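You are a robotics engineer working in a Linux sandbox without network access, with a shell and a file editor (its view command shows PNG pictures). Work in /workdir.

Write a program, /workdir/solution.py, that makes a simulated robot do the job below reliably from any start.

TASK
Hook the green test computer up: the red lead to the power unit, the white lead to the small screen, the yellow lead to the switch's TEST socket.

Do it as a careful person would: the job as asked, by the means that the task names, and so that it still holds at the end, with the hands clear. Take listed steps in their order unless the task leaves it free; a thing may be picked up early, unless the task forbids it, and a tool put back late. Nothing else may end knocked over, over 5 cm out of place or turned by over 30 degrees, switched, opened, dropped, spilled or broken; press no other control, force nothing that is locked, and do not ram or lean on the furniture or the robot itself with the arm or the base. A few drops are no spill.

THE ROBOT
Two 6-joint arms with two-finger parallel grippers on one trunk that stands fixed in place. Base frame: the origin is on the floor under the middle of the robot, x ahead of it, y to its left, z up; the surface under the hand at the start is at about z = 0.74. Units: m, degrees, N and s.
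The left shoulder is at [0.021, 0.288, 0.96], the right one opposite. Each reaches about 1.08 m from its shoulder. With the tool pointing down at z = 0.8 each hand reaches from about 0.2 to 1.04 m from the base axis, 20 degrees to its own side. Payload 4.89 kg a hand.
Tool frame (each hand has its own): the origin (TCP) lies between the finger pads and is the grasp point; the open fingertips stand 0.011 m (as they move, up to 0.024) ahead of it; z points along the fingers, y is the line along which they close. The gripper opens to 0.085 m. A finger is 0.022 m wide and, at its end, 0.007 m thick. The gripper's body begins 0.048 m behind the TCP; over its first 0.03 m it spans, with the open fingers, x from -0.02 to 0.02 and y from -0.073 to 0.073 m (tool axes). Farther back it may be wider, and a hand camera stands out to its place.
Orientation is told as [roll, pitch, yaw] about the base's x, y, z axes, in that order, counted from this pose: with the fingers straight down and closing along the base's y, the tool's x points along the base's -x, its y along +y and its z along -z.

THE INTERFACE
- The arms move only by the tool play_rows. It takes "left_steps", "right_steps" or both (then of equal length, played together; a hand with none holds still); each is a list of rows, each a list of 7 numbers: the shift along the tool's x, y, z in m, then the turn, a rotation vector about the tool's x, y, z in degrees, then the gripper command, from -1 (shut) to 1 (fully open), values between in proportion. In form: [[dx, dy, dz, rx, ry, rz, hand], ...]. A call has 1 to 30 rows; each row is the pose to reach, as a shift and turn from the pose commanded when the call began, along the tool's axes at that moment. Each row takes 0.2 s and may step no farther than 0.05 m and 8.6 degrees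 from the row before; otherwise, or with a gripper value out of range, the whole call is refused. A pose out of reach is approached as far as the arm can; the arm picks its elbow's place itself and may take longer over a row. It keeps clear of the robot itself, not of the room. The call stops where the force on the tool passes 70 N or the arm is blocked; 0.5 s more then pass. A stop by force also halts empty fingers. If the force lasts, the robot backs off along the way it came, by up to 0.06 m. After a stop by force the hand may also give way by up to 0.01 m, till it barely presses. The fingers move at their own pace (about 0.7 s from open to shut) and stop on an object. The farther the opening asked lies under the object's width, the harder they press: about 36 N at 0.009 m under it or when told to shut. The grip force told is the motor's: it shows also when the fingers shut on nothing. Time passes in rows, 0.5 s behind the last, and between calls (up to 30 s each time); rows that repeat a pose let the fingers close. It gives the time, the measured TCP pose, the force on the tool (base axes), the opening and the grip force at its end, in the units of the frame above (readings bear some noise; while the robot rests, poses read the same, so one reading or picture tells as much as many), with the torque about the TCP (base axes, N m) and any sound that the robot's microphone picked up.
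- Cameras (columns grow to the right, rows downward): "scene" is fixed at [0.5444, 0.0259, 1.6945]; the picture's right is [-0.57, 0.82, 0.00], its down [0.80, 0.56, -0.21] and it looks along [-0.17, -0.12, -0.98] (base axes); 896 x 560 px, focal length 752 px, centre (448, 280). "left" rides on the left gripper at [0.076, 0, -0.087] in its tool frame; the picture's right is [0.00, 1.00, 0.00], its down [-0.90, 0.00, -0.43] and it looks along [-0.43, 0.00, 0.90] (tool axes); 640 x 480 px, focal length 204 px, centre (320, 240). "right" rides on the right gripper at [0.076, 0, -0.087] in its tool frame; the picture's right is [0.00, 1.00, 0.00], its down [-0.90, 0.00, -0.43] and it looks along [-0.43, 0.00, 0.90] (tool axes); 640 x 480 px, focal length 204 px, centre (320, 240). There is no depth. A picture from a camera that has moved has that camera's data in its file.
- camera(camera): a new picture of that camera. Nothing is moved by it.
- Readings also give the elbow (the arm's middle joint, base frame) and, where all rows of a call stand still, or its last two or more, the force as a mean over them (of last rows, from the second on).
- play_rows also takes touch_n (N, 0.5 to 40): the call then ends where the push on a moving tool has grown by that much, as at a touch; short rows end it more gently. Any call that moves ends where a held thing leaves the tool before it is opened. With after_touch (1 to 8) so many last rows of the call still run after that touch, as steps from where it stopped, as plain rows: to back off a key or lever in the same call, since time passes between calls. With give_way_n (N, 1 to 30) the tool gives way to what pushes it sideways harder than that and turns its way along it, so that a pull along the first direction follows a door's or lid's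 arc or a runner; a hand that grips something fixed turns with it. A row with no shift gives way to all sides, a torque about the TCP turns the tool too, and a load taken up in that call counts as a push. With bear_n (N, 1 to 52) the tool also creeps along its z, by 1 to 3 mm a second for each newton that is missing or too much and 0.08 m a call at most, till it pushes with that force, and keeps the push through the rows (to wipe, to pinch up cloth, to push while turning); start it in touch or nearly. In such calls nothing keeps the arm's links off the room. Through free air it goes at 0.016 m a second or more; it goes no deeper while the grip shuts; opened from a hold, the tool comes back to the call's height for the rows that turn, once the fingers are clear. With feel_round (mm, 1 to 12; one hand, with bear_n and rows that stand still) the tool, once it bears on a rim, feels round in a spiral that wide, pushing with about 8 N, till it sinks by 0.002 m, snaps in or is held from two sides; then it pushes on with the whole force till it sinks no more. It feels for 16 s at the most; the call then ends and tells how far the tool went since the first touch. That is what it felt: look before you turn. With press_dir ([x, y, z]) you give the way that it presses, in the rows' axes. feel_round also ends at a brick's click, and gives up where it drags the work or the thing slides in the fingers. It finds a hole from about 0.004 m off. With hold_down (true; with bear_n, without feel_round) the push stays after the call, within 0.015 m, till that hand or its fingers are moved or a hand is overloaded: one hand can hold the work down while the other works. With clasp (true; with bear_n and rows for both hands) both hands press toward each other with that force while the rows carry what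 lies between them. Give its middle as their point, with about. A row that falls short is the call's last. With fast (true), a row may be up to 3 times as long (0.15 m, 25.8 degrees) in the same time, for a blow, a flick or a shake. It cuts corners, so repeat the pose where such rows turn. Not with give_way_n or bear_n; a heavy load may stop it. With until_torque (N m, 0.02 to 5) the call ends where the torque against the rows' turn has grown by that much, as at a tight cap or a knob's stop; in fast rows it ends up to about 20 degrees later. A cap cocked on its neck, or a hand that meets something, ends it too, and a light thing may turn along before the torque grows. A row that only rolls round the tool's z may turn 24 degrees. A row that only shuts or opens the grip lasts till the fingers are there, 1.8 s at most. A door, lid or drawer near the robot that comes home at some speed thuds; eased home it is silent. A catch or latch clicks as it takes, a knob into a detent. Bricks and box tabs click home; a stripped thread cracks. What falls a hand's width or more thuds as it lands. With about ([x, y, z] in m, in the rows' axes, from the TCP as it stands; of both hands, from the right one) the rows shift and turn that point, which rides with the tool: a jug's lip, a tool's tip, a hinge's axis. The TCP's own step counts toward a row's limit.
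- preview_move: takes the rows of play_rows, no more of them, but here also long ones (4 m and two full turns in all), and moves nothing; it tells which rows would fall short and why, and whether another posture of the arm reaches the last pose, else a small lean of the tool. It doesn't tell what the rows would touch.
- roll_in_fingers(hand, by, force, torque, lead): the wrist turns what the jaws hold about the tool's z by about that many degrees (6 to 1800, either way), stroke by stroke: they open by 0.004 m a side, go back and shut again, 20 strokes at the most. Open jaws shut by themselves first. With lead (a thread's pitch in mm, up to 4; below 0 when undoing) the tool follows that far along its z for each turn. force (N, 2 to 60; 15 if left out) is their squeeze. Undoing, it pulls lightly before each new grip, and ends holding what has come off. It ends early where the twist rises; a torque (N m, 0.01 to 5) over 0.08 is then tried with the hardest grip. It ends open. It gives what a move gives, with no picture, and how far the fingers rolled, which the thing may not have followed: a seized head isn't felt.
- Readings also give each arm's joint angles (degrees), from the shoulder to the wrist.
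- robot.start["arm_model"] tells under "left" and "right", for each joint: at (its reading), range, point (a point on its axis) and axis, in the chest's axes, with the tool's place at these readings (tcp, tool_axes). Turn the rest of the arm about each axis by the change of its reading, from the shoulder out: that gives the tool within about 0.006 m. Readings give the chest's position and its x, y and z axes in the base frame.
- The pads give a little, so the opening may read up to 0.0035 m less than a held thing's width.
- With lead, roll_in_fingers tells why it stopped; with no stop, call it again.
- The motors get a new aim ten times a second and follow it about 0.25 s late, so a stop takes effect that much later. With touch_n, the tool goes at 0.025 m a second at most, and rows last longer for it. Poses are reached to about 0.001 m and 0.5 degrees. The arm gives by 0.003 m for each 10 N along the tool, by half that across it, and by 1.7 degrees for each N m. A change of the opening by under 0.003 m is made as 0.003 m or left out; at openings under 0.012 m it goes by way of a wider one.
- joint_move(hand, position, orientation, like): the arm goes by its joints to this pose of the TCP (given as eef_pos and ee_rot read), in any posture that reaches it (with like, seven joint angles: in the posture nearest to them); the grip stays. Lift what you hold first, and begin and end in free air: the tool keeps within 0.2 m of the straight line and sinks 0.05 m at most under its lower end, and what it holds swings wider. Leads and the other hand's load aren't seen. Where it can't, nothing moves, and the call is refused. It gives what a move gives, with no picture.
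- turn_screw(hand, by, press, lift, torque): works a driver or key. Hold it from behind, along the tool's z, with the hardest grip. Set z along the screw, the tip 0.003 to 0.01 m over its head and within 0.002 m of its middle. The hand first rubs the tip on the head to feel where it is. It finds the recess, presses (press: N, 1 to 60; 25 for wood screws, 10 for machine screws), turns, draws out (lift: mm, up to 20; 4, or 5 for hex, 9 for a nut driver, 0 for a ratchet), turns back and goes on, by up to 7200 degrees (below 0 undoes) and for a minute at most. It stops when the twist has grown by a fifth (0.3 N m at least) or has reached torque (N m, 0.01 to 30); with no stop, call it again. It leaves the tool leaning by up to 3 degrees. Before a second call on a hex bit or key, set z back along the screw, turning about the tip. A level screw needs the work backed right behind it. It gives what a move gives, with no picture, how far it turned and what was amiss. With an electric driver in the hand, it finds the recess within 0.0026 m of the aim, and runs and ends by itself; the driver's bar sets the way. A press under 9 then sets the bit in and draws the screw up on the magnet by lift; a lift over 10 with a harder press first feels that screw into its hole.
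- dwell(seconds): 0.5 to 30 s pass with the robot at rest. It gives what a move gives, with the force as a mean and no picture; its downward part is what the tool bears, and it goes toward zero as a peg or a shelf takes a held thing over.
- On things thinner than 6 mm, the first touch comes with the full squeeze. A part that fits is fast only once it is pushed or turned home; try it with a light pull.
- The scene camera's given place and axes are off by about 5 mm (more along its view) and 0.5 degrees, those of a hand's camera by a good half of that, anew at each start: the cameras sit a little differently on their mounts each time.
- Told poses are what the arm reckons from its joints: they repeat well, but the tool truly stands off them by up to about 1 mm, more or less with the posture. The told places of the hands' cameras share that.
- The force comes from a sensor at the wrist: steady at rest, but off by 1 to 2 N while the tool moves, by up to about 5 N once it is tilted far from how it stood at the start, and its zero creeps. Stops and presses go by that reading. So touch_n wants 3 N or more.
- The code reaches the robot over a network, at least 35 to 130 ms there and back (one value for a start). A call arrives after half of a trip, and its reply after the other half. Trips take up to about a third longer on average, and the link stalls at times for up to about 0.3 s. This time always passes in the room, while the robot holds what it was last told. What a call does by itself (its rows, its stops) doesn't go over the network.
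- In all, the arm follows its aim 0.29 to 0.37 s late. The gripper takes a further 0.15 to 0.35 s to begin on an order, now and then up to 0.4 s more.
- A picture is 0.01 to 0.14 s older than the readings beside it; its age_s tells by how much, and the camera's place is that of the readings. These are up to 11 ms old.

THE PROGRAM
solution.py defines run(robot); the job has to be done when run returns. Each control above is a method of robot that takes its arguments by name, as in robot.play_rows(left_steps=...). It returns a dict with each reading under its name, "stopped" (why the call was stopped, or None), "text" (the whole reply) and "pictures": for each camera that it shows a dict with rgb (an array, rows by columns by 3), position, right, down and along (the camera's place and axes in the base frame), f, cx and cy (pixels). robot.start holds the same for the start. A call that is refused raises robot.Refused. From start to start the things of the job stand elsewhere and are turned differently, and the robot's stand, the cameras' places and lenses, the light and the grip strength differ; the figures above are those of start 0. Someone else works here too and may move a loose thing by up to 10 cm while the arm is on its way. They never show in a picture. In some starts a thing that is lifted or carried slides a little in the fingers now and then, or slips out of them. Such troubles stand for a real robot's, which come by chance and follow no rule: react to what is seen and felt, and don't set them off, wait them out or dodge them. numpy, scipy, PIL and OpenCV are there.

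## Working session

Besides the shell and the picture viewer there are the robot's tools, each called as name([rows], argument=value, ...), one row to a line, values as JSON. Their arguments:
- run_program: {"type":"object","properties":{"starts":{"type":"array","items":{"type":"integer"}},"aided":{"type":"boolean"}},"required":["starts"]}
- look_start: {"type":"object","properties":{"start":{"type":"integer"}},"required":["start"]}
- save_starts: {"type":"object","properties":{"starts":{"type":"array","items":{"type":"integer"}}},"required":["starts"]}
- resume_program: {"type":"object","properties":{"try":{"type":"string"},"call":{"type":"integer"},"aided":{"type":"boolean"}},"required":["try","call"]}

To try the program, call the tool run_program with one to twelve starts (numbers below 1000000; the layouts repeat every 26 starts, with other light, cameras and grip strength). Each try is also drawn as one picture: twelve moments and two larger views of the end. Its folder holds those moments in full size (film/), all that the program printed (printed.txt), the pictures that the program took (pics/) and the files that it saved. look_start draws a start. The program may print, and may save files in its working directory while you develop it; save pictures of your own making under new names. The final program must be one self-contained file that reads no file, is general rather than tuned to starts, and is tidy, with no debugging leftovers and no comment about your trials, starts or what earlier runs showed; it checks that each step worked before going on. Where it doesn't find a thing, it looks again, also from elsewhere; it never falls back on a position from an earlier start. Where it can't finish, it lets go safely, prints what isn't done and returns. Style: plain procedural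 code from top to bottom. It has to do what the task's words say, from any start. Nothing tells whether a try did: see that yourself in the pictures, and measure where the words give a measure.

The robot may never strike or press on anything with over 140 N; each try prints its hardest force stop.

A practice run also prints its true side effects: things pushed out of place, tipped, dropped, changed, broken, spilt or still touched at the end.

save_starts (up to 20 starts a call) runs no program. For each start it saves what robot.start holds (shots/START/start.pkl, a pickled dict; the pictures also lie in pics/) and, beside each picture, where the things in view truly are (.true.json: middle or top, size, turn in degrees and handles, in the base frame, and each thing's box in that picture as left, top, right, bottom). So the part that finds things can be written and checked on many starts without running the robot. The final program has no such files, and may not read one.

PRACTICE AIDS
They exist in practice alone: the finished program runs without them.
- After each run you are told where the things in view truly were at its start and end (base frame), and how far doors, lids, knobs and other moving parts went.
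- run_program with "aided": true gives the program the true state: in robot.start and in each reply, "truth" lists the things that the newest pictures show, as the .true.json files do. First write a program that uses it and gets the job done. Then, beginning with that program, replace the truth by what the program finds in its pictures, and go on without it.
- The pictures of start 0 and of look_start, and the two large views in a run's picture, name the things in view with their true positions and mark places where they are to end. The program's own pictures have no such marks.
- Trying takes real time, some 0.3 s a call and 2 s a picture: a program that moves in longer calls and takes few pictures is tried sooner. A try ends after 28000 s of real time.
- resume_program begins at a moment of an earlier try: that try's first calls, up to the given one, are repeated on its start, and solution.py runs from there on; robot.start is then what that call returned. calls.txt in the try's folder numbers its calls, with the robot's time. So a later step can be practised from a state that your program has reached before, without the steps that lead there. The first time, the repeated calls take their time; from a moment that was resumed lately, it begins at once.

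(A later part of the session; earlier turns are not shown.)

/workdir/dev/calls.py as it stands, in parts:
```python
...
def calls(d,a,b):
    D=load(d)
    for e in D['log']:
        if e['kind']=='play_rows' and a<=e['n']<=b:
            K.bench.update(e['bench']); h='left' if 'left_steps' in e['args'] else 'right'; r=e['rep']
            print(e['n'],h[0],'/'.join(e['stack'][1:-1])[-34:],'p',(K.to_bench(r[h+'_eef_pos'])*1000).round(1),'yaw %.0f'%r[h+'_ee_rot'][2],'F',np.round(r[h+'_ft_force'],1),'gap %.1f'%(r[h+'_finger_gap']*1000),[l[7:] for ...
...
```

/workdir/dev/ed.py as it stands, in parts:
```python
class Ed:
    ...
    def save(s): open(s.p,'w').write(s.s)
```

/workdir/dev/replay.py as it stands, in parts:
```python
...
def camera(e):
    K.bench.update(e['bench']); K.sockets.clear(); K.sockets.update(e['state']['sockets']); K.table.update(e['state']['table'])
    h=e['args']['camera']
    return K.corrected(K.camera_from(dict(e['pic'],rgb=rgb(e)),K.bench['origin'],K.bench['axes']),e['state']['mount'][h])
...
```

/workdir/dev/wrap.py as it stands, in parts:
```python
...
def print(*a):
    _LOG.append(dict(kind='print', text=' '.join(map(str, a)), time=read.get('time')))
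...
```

View /workdir/dev/ends025b.png

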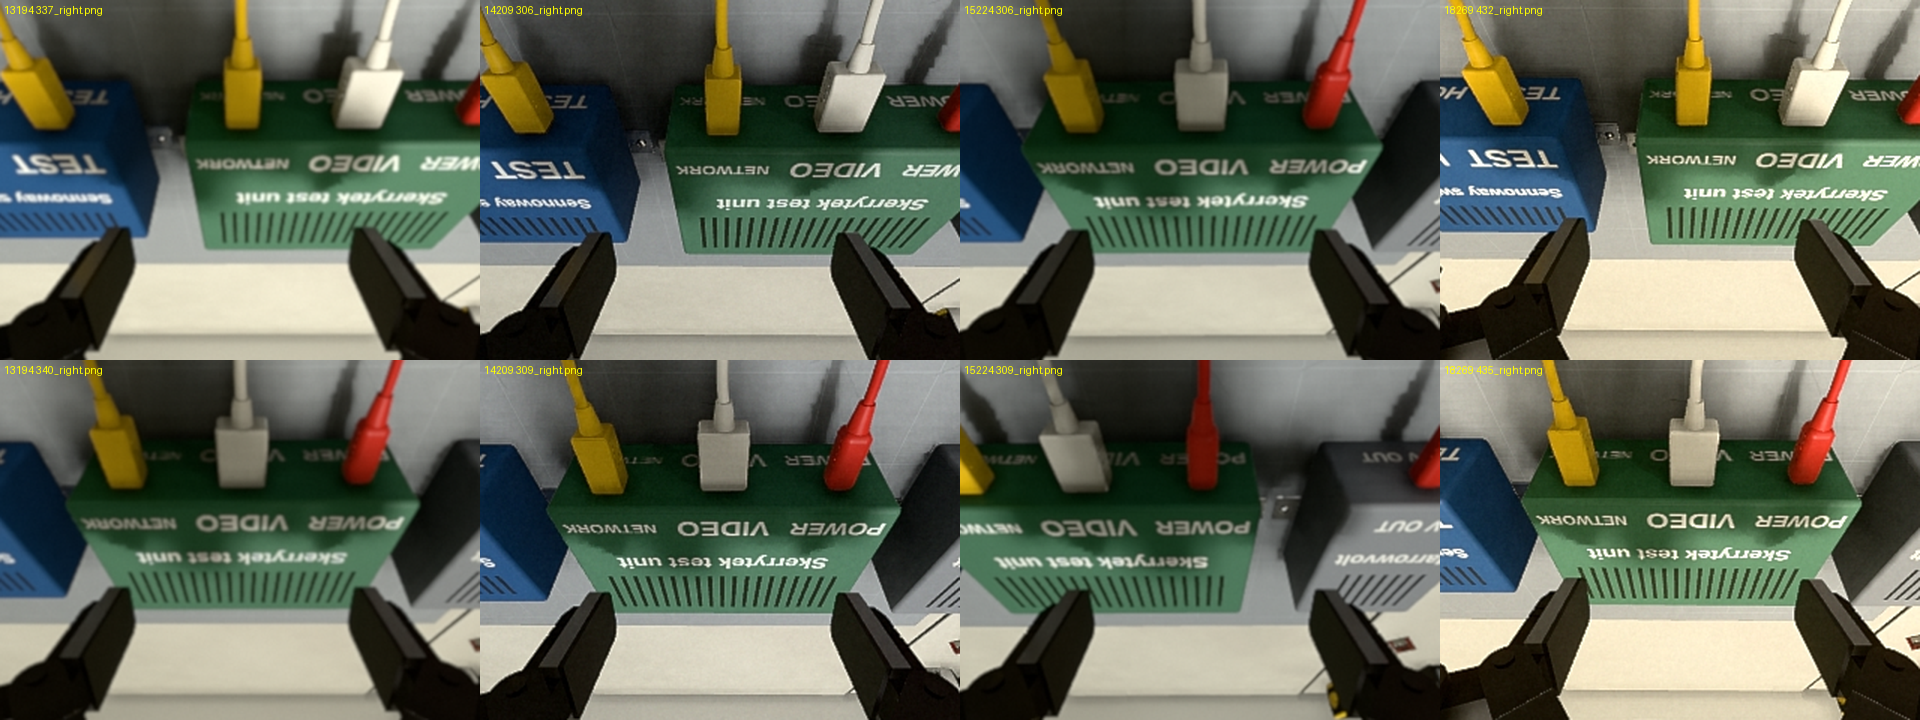

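View /workdir/dev/retry5074.png

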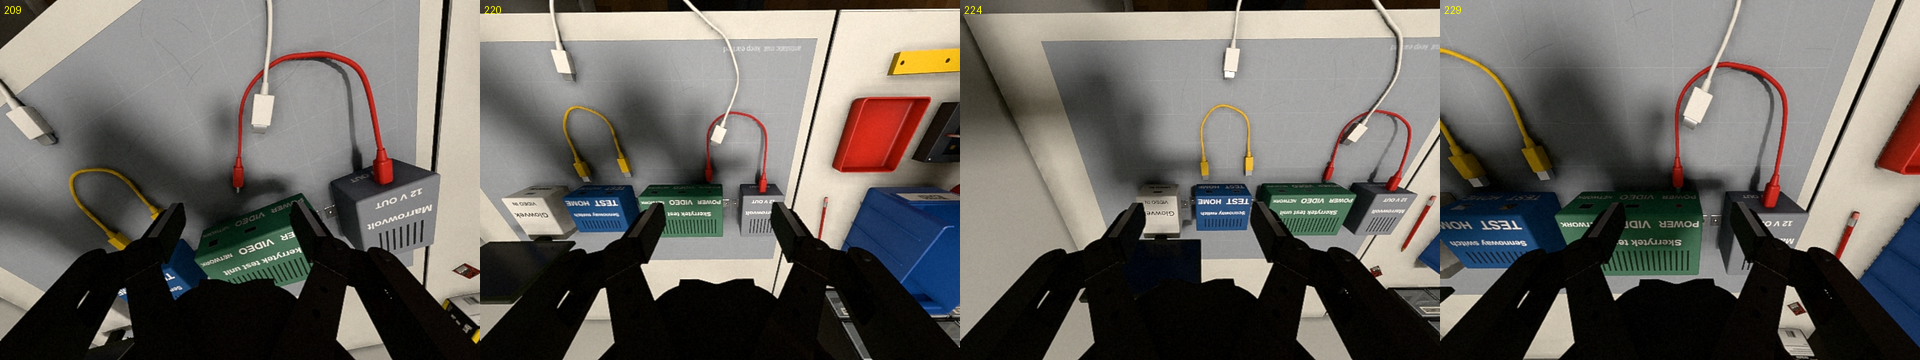

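```bash
cd /workdir && python3 - <<'E'
import glob, numpy as np
from PIL import Image, ImageDraw
def match(d):
    cams=[l.split() for l in open(d+'/calls.txt') if l.strip().endswith('camera')]
    pics=[f for f in sorted(glob.glob(d+'/pics/*.png')) if not f.split('/')[-1].startswith('000')]
    print(d,len(cams),len(pics))
    return [(int(c[0]),float(c[1]),p) for c,p in zip(cams,pics)]
W=Image.new('RGB',(4*480,3*360))
m=match('runs/024_start5074')
sel=[x for x in m if 165<x[0]<198]
print(sel)
def put(f,txt,i,j,crop=None):
    im=Image.open(f).convert('RGB')
    if crop: im=im.crop(crop)
    im=im.resize((480,360),Image.LANCZOS)
    ImageDraw.Draw(im).text((4,4),txt,fill=(255,255,0))
    W.paste(im,(i*480,j*360))
for i,(c,t,f) in enumerate(sel[-4:]): put(f,f'5074 call {c} {t}s',i,0,(120,20,520,320))
m=match('runs/024_start337')
sel=[x for x in m if 225<x[0]<315]
print(sel)
for i,(c,t,f) in enumerate(sel[-4:]): put(f,f'337 call {c} {t}s',i,1,(120,20,520,320))
fs=sorted(glob.glob('runs/025_start15224/pics/*_right.png'))
for i,f in enumerate(fs[-6:-2]): put(f,'15224 '+f.split('/')[-1],i,2,(120,20,520,320))
W.save('dev/retries.png')
E
```

```text
runs/024_start5074 62 62
[(171, 228.1, 'runs/024_start5074/pics/201_right.png'), (174, 231.4, 'runs/024_start5074/pics/204_right.png'), (179, 234.6, 'runs/024_start5074/pics/209_right.png'), (189, 252.0, 'runs/024_start5074/pics/220_right.png'), (192, 255.1, 'runs/024_start5074/pics/224_right.png'), (197, 258.4, 'runs/024_start5074/pics/229_right.png')]
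runs/024_start337 50 50
[(230, 356.7, 'runs/024_start337/pics/268_right.png'), (304, 478.1, 'runs/024_start337/pics/348_right.png'), (307, 482.4, 'runs/024_start337/pics/351_right.png'), (312, 486.4, 'runs/024_start337/pics/356_right.png')]
```

View /workdir/dev/retries.png

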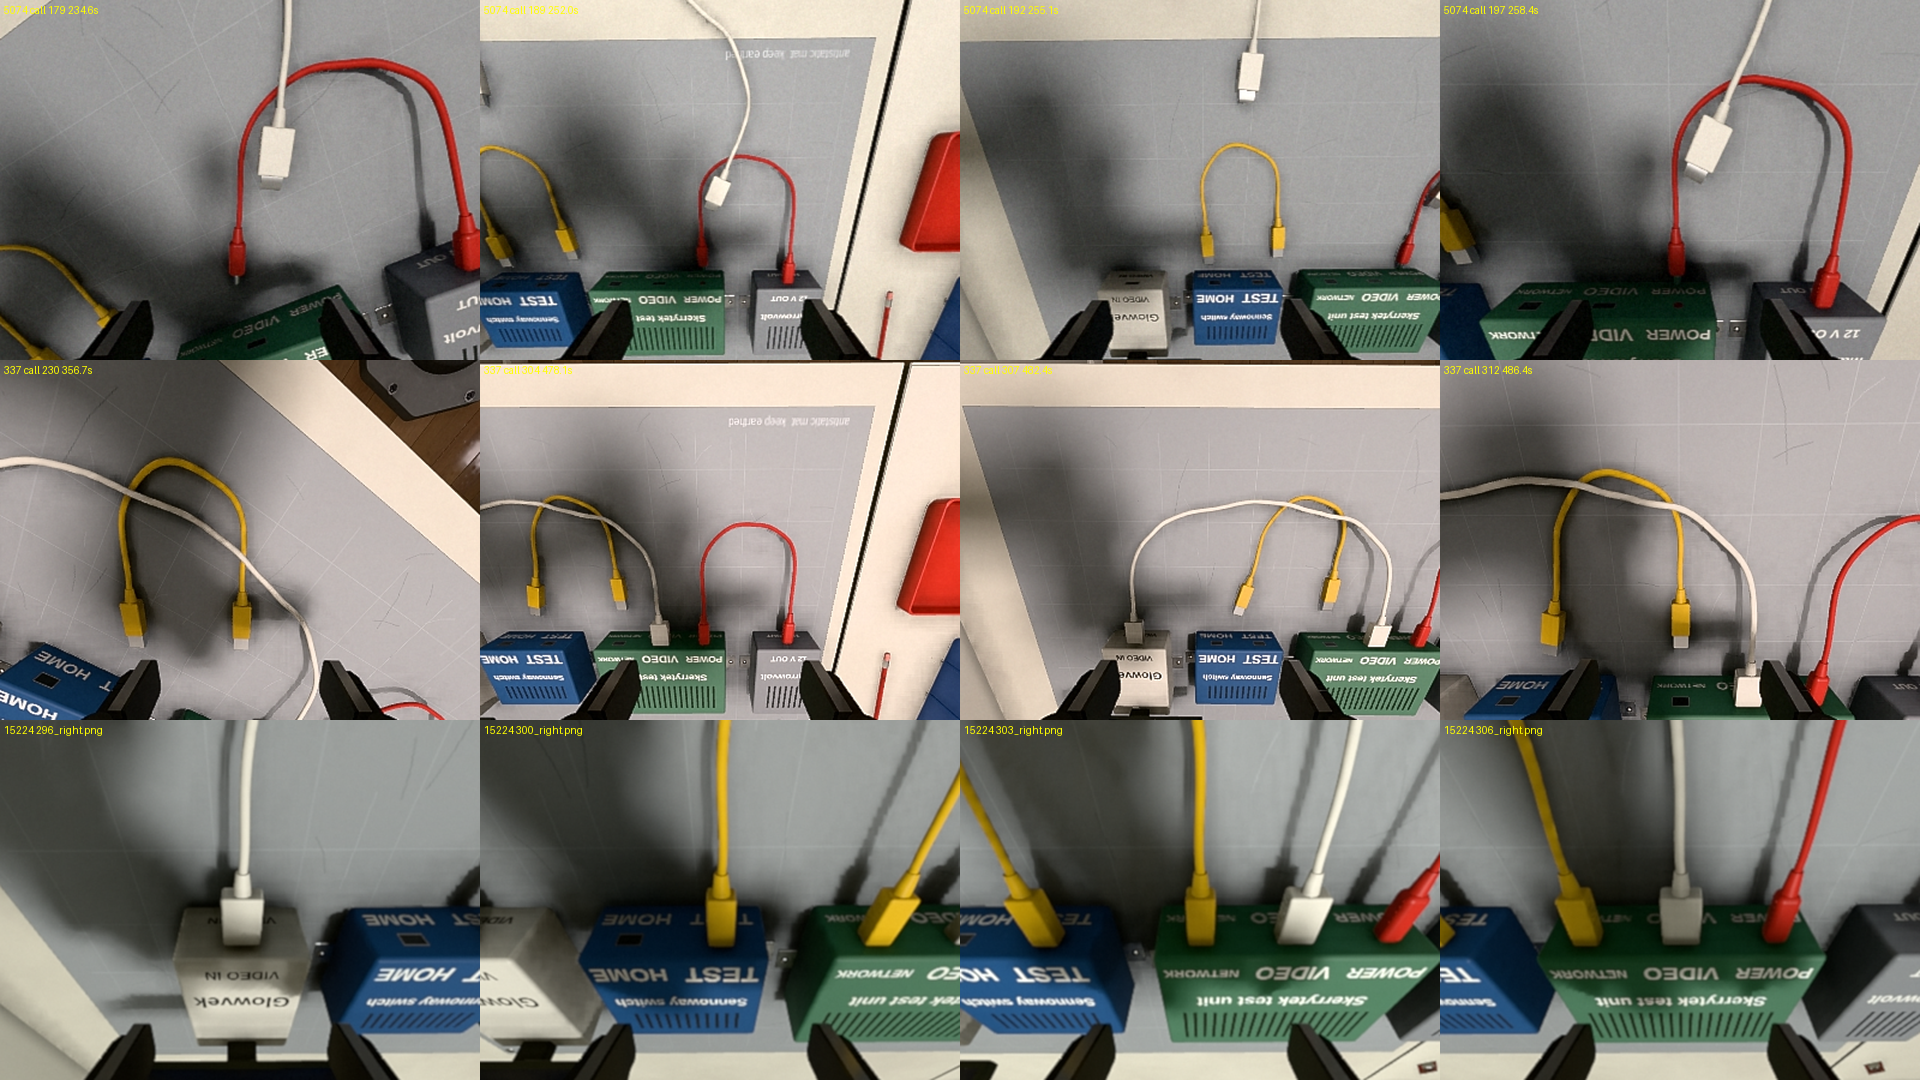

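```bash
cd /workdir && cmp solution.py dev/core_v7.py && cat > solution.py <<'E'
def run(robot):
    print(robot.start['text'])
    robot.camera(camera='right')
E
sed -n 228,245p runs/024_start337/calls.txt | tr '\n' ';'
```

```text
228 354.2 s preview_move;229 356.6 s play_rows;230 356.7 s camera;231 357.4 s preview_move;232 359.8 s play_rows;233 363.4 s play_rows;234 365.4 s play_rows;235 369.0 s play_rows;236 373.5 s play_rows;237 375.9 s play_rows;238 377.6 s play_rows;239 379.0 s play_rows;240 380.4 s play_rows;241 381.8 s play_rows;242 383.3 s play_rows;243 385.3 s play_rows;244 386.7 s play_rows;245 388.2 s play_rows;
```

resume_program(try="024_start5074", call=184)

```text
start 5074: the program ran to its end; ended at 246 s after 1 calls; force stops 0; side effects: rig red b is still touched; picture: runs/026_start5074/film.png
truly, at the start (base frame, m): red lead middle [0.447, -0.039, 0.743]; red plug middle [0.524, 0.022, 0.746], turned -82.0 degrees; red plug middle [0.538, -0.077, 0.746], turned -82.0 degrees; white lead middle [0.311, -0.047, 0.739]; white plug middle [0.462, 0.051, 0.746], turned -110.0 degrees; white plug middle [0.362, -0.22, 0.746], turned -110.0 degrees; yellow lead middle [0.453, -0.225, 0.743]; yellow plug middle [0.525, -0.174, 0.746], turned -84.0 degrees; yellow plug middle [0.534, -0.259, 0.746], turned -84.0 degrees; red tray middle [0.47, 0.285, 0.753], turned -90.0 degrees; pencil middle [0.685, 0.255, 0.744], turned 8.0 degrees; parts bin middle [0.69, 0.4, 0.802], turned -90.0 degrees; yellow clamp bar middle [0.36, 0.35, 0.745], turned -88.0 degrees; battery unit case middle [0.465, 0.46, 0.765], turned -90.0 degrees; used adapter board middle [0.745, 0.415, 0.748], turned -104.0 degrees; used adapter board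 middle [0.86, 0.245, 0.744], turned -142.0 degrees
truly, at the end (base frame, m): red lead middle [0.459, 0.034, 0.771]; red plug middle [0.556, 0.09, 0.776], turned -90.0 degrees; red plug middle [0.509, -0.053, 0.811], turned -118.0 degrees; white lead middle [0.307, -0.078, 0.741]; white plug middle [0.46, -0.002, 0.749], turned -117.0 degrees; white plug middle [0.362, -0.221, 0.746], turned -95.0 degrees; yellow lead middle [0.453, -0.225, 0.743]; yellow plug middle [0.525, -0.174, 0.746], turned -84.0 degrees; yellow plug middle [0.534, -0.259, 0.746], turned -84.0 degrees; red tray middle [0.47, 0.285, 0.753], turned -90.0 degrees; battery unit case middle [0.465, 0.46, 0.765], turned -90.0 degrees; parts bin middle [0.69, 0.4, 0.802], turned -90.0 degrees; pencil middle [0.685, 0.255, 0.744], turned 8.0 degrees; yellow clamp bar middle [0.36, 0.35, 0.745], turned -88.0 degrees; blue battery middle [0.362, 0.505, 0.749], turned -2.0 degrees; insulating tape middle [0.595, 0.54, 0.749], turned -90.0 degrees
time: 245.5
left_eef_pos: [0.5007, 0.3599, 1.0799]
left_ee_rot: [0.2, -0.1, -0.1]
left_ft_force: [-0.1, 0.6, -0.9]
left_torque: [-0.08, -0.03, 0.0]
left_finger_gap: 0.0851
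left_finger_force: 0.1
left_joint angles: [-9.7, -8.7, 0.0, 107.2, 98.7, 90.2, -9.8]
left_elbow: [-0.002, 0.4019, 1.3799]
right_eef_pos: [0.5032, -0.0499, 0.8297]
right_ee_rot: [0.1, 0.0, -28.5]
right_ft_force: [-0.5, 1.2, -0.6]
right_torque: [-0.13, -0.06, -0.02]
right_finger_gap: 0.0121
right_finger_force: 33.6
right_joint angles: [26.4, 25.1, 0.0, 109.2, 134.4, 90.0, 55.0]
right_elbow: [0.218, -0.3339, 1.3449]
right joints allow a turn about the tool's z of: [120.0, -230.0]
chest position: [-0.0002, -0.0001, 0.9601]
chest axes: [[1.0, 0.0, 0.0], [0.0, 1.0, 0.0], [0.0, 0.0, 1.0]]
```

resume_program(try="024_start337", call=239)

```text
start 337: the program ran to its end; ended at 379 s after 1 calls; force stops 0; side effects: rig yellow a is still touched; picture: runs/027_start337/film.png
truly, at the start (base frame, m): red lead middle [0.683, 0.012, 0.743]; red plug middle [0.76, 0.074, 0.746], turned -81.0 degrees; red plug middle [0.776, -0.024, 0.746], turned -81.0 degrees; white lead middle [0.631, -0.169, 0.742]; white plug middle [0.778, -0.065, 0.746], turned -108.0 degrees; white plug middle [0.69, -0.339, 0.746], turned -108.0 degrees; yellow lead middle [0.715, -0.221, 0.743]; yellow plug middle [0.759, -0.144, 0.746], turned -59.0 degrees; yellow plug middle [0.804, -0.218, 0.746], turned -59.0 degrees; yellow clamp bar middle [0.66, 0.35, 0.745], turned -88.0 degrees; red tray middle [0.77, 0.285, 0.753], turned -90.0 degrees; battery unit case middle [0.765, 0.46, 0.765], turned -90.0 degrees
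truly, at the end (base frame, m): red lead middle [0.77, 0.04, 0.767]; red plug middle [0.854, 0.09, 0.776], turned -90.0 degrees; red plug middle [0.856, -0.01, 0.776], turned -90.0 degrees; white lead middle [0.749, -0.205, 0.755]; white plug middle [0.855, -0.062, 0.776], turned -90.0 degrees; white plug middle [0.854, -0.35, 0.776], turned -90.0 degrees; yellow lead middle [0.76, -0.153, 0.743]; yellow plug middle [0.845, -0.115, 0.765], turned -91.0 degrees; yellow plug middle [0.82, -0.221, 0.746], turned -108.0 degrees; yellow clamp bar middle [0.66, 0.35, 0.745], turned -88.0 degrees; blue battery middle [0.662, 0.505, 0.749], turned -2.0 degrees; pencil middle [0.985, 0.255, 0.744], turned 8.0 degrees; red tray middle [0.77, 0.285, 0.753], turned -90.0 degrees; battery unit case middle [0.765, 0.46, 0.765], turned -90.0 degrees
time: 379.0
left_eef_pos: [0.4993, 0.3585, 1.0804]
left_ee_rot: [0.2, 0.0, -0.2]
left_ft_force: [-0.3, 0.3, 0.1]
left_torque: [-0.05, -0.05, 0.01]
left_finger_gap: 0.0851
left_finger_force: 0.1
left_joint angles: [-9.5, -8.8, 0.0, 107.2, 98.5, 90.2, -9.7]
left_elbow: [-0.0031, 0.4022, 1.3799]
right_eef_pos: [0.8347, -0.1137, 0.7943]
right_ee_rot: [0.0, 0.0, -0.1]
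right_ft_force: [-0.7, 0.2, -0.2]
right_torque: [-0.03, -0.05, -0.01]
right_finger_gap: 0.0141
right_finger_force: 22.2
right_joint angles: [12.3, 57.9, 0.0, 54.6, 112.5, 90.0, 12.4]
right_elbow: [0.4101, -0.336, 1.186]
right joints allow a turn about the tool's z of: [160.0, -180.0]
chest position: [-0.0, 0.0001, 0.9601]
chest axes: [[1.0, 0.0, 0.0], [0.0, 1.0, 0.0], [0.0, 0.0, 1.0]]
```

```bash
cd /workdir && cp dev/core_v7.py solution.py && cmp solution.py runs/025_start11164/solution.py && echo restored && ls -dt runs/* | head -3 && ls $(ls -dt runs/* | head -1)/pics | tail -4
```

```text
restored
runs/027_start337
runs/026_start5074
runs/025_start18269
280_right.json
280_right.png
```

```bash
cd /workdir && cat > solution.py <<'E'
def run(robot):
    print(robot.start['stopped'])
    print(robot.start['text'])
E
```

```text
(no output)
```

resume_program(try="024_start5074", call=185)

```text
start 5074: the program ran to its end; ended at 248 s after 0 calls; force stops 0; side effects: none; picture: runs/028_start5074/film.png
truly, at the start (base frame, m): red lead middle [0.447, -0.039, 0.743]; red plug middle [0.524, 0.022, 0.746], turned -82.0 degrees; red plug middle [0.538, -0.077, 0.746], turned -82.0 degrees; white lead middle [0.311, -0.047, 0.739]; white plug middle [0.462, 0.051, 0.746], turned -110.0 degrees; white plug middle [0.362, -0.22, 0.746], turned -110.0 degrees; yellow lead middle [0.453, -0.225, 0.743]; yellow plug middle [0.525, -0.174, 0.746], turned -84.0 degrees; yellow plug middle [0.534, -0.259, 0.746], turned -84.0 degrees; red tray middle [0.47, 0.285, 0.753], turned -90.0 degrees; pencil middle [0.685, 0.255, 0.744], turned 8.0 degrees; parts bin middle [0.69, 0.4, 0.802], turned -90.0 degrees; yellow clamp bar middle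 [0.36, 0.35, 0.745], turned -88.0 degrees; battery unit case middle [0.465, 0.46, 0.765], turned -90.0 degrees; used adapter board middle [0.745, 0.415, 0.748], turned -104.0 degrees; used adapter board middle [0.86, 0.245, 0.744], turned -142.0 degrees
truly, at the end (base frame, m): red lead middle [0.467, 0.041, 0.752]; red plug middle [0.556, 0.09, 0.776], turned -90.0 degrees; red plug middle [0.546, -0.011, 0.746], turned -89.0 degrees; white lead middle [0.31, -0.075, 0.739]; white plug middle [0.467, 0.007, 0.746], turned -114.0 degrees; white plug middle [0.362, -0.221, 0.746], turned -94.0 degrees; yellow lead middle [0.453, -0.225, 0.743]; yellow plug middle [0.525, -0.174, 0.746], turned -84.0 degrees; yellow plug middle [0.534, -0.259, 0.746], turned -84.0 degrees; red tray middle [0.47, 0.285, 0.753], turned -90.0 degrees; pencil middle [0.685, 0.255, 0.744], turned 8.0 degrees; battery unit case middle [0.465, 0.46, 0.765], turned -90.0 degrees; parts bin middle [0.69, 0.4, 0.802], turned -90.0 degrees; yellow clamp bar middle [0.36, 0.35, 0.745], turned -88.0 degrees; blue battery middle [0.362, 0.505, 0.749], turned -2.0 degrees; insulating tape middle [0.595, 0.54, 0.749], turned -90.0 degrees
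stopped in row 6 (right hand): the held thing left the tool; the commanded pose is now the measured one
time: 248.2
left_eef_pos: [0.5006, 0.3599, 1.0799]
left_ee_rot: [0.2, -0.1, -0.1]
left_ft_force: [-0.1, 0.6, -0.9]
left_torque: [-0.08, -0.02, 0.0]
left_finger_gap: 0.0851
left_finger_force: 0.1
left_joint angles: [-9.7, -8.7, 0.0, 107.2, 98.7, 90.2, -9.8]
left_elbow: [-0.002, 0.4019, 1.3799]
right_eef_pos: [0.5319, -0.01, 0.8295]
right_ee_rot: [-0.1, 0.0, -0.4]
right_ft_force: [-0.1, 0.3, -0.1]
right_torque: [-0.03, -0.01, -0.02]
right_finger_gap: 0.0
right_finger_force: 24.6
right_joint angles: [28.6, 30.2, 0.0, 100.5, 130.6, 90.1, 29.1]
right_elbow: [0.244, -0.3109, 1.3269]
right joints allow a turn about the tool's z of: [140.0, -200.0]
chest position: [-0.0002, -0.0001, 0.9601]
chest axes: [[1.0, 0.0, 0.0], [0.0, 1.0, 0.0], [0.0, 0.0, 1.0]]
stopped in row 6 (right hand): the held thing left the tool; the commanded pose is now the measured one
```

```bash
cd /workdir && cp dev/core_v7.py solution.py && cmp solution.py runs/025_start11164/solution.py && echo restored && grep -n "def let_go" -A14 solution.py
```

```text
restored
898:def let_go(robot, hand):
899-    set_gap(robot, hand, read[hand + '_finger_gap'] + 0.010)
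900-    aim[hand]['held'] = None
901-    rise(robot, hand, touch=6)
902-
903-
904-def pinch(robot, hand, grip, yaw, width):
905-    """Lowers the fingers around something on the mat and shuts them. True if they hold that width."""
906-    place, aim[hand]['gap'], low = grip
907-    move(robot, hand, [*place, TRAVEL], yaw, rest=3)
908-    mat, unloaded = table[hand] + TIP_SHUT, read[hand + '_ft_force'][2]
909-    arrived = move(robot, hand, [*place, mat + low], yaw, step=0.01, touch=5)
910-    if read[hand + '_ft_force'][2] > unloaded + 2.5 or not arrived and here(hand)[2] > mat + low + 0.0012:
911-        # Fingers that have come down on a cable can still take a plug from just above that cable.
912-        if width < CABLE or here(hand)[2] > mat + OVER_CABLE:
```

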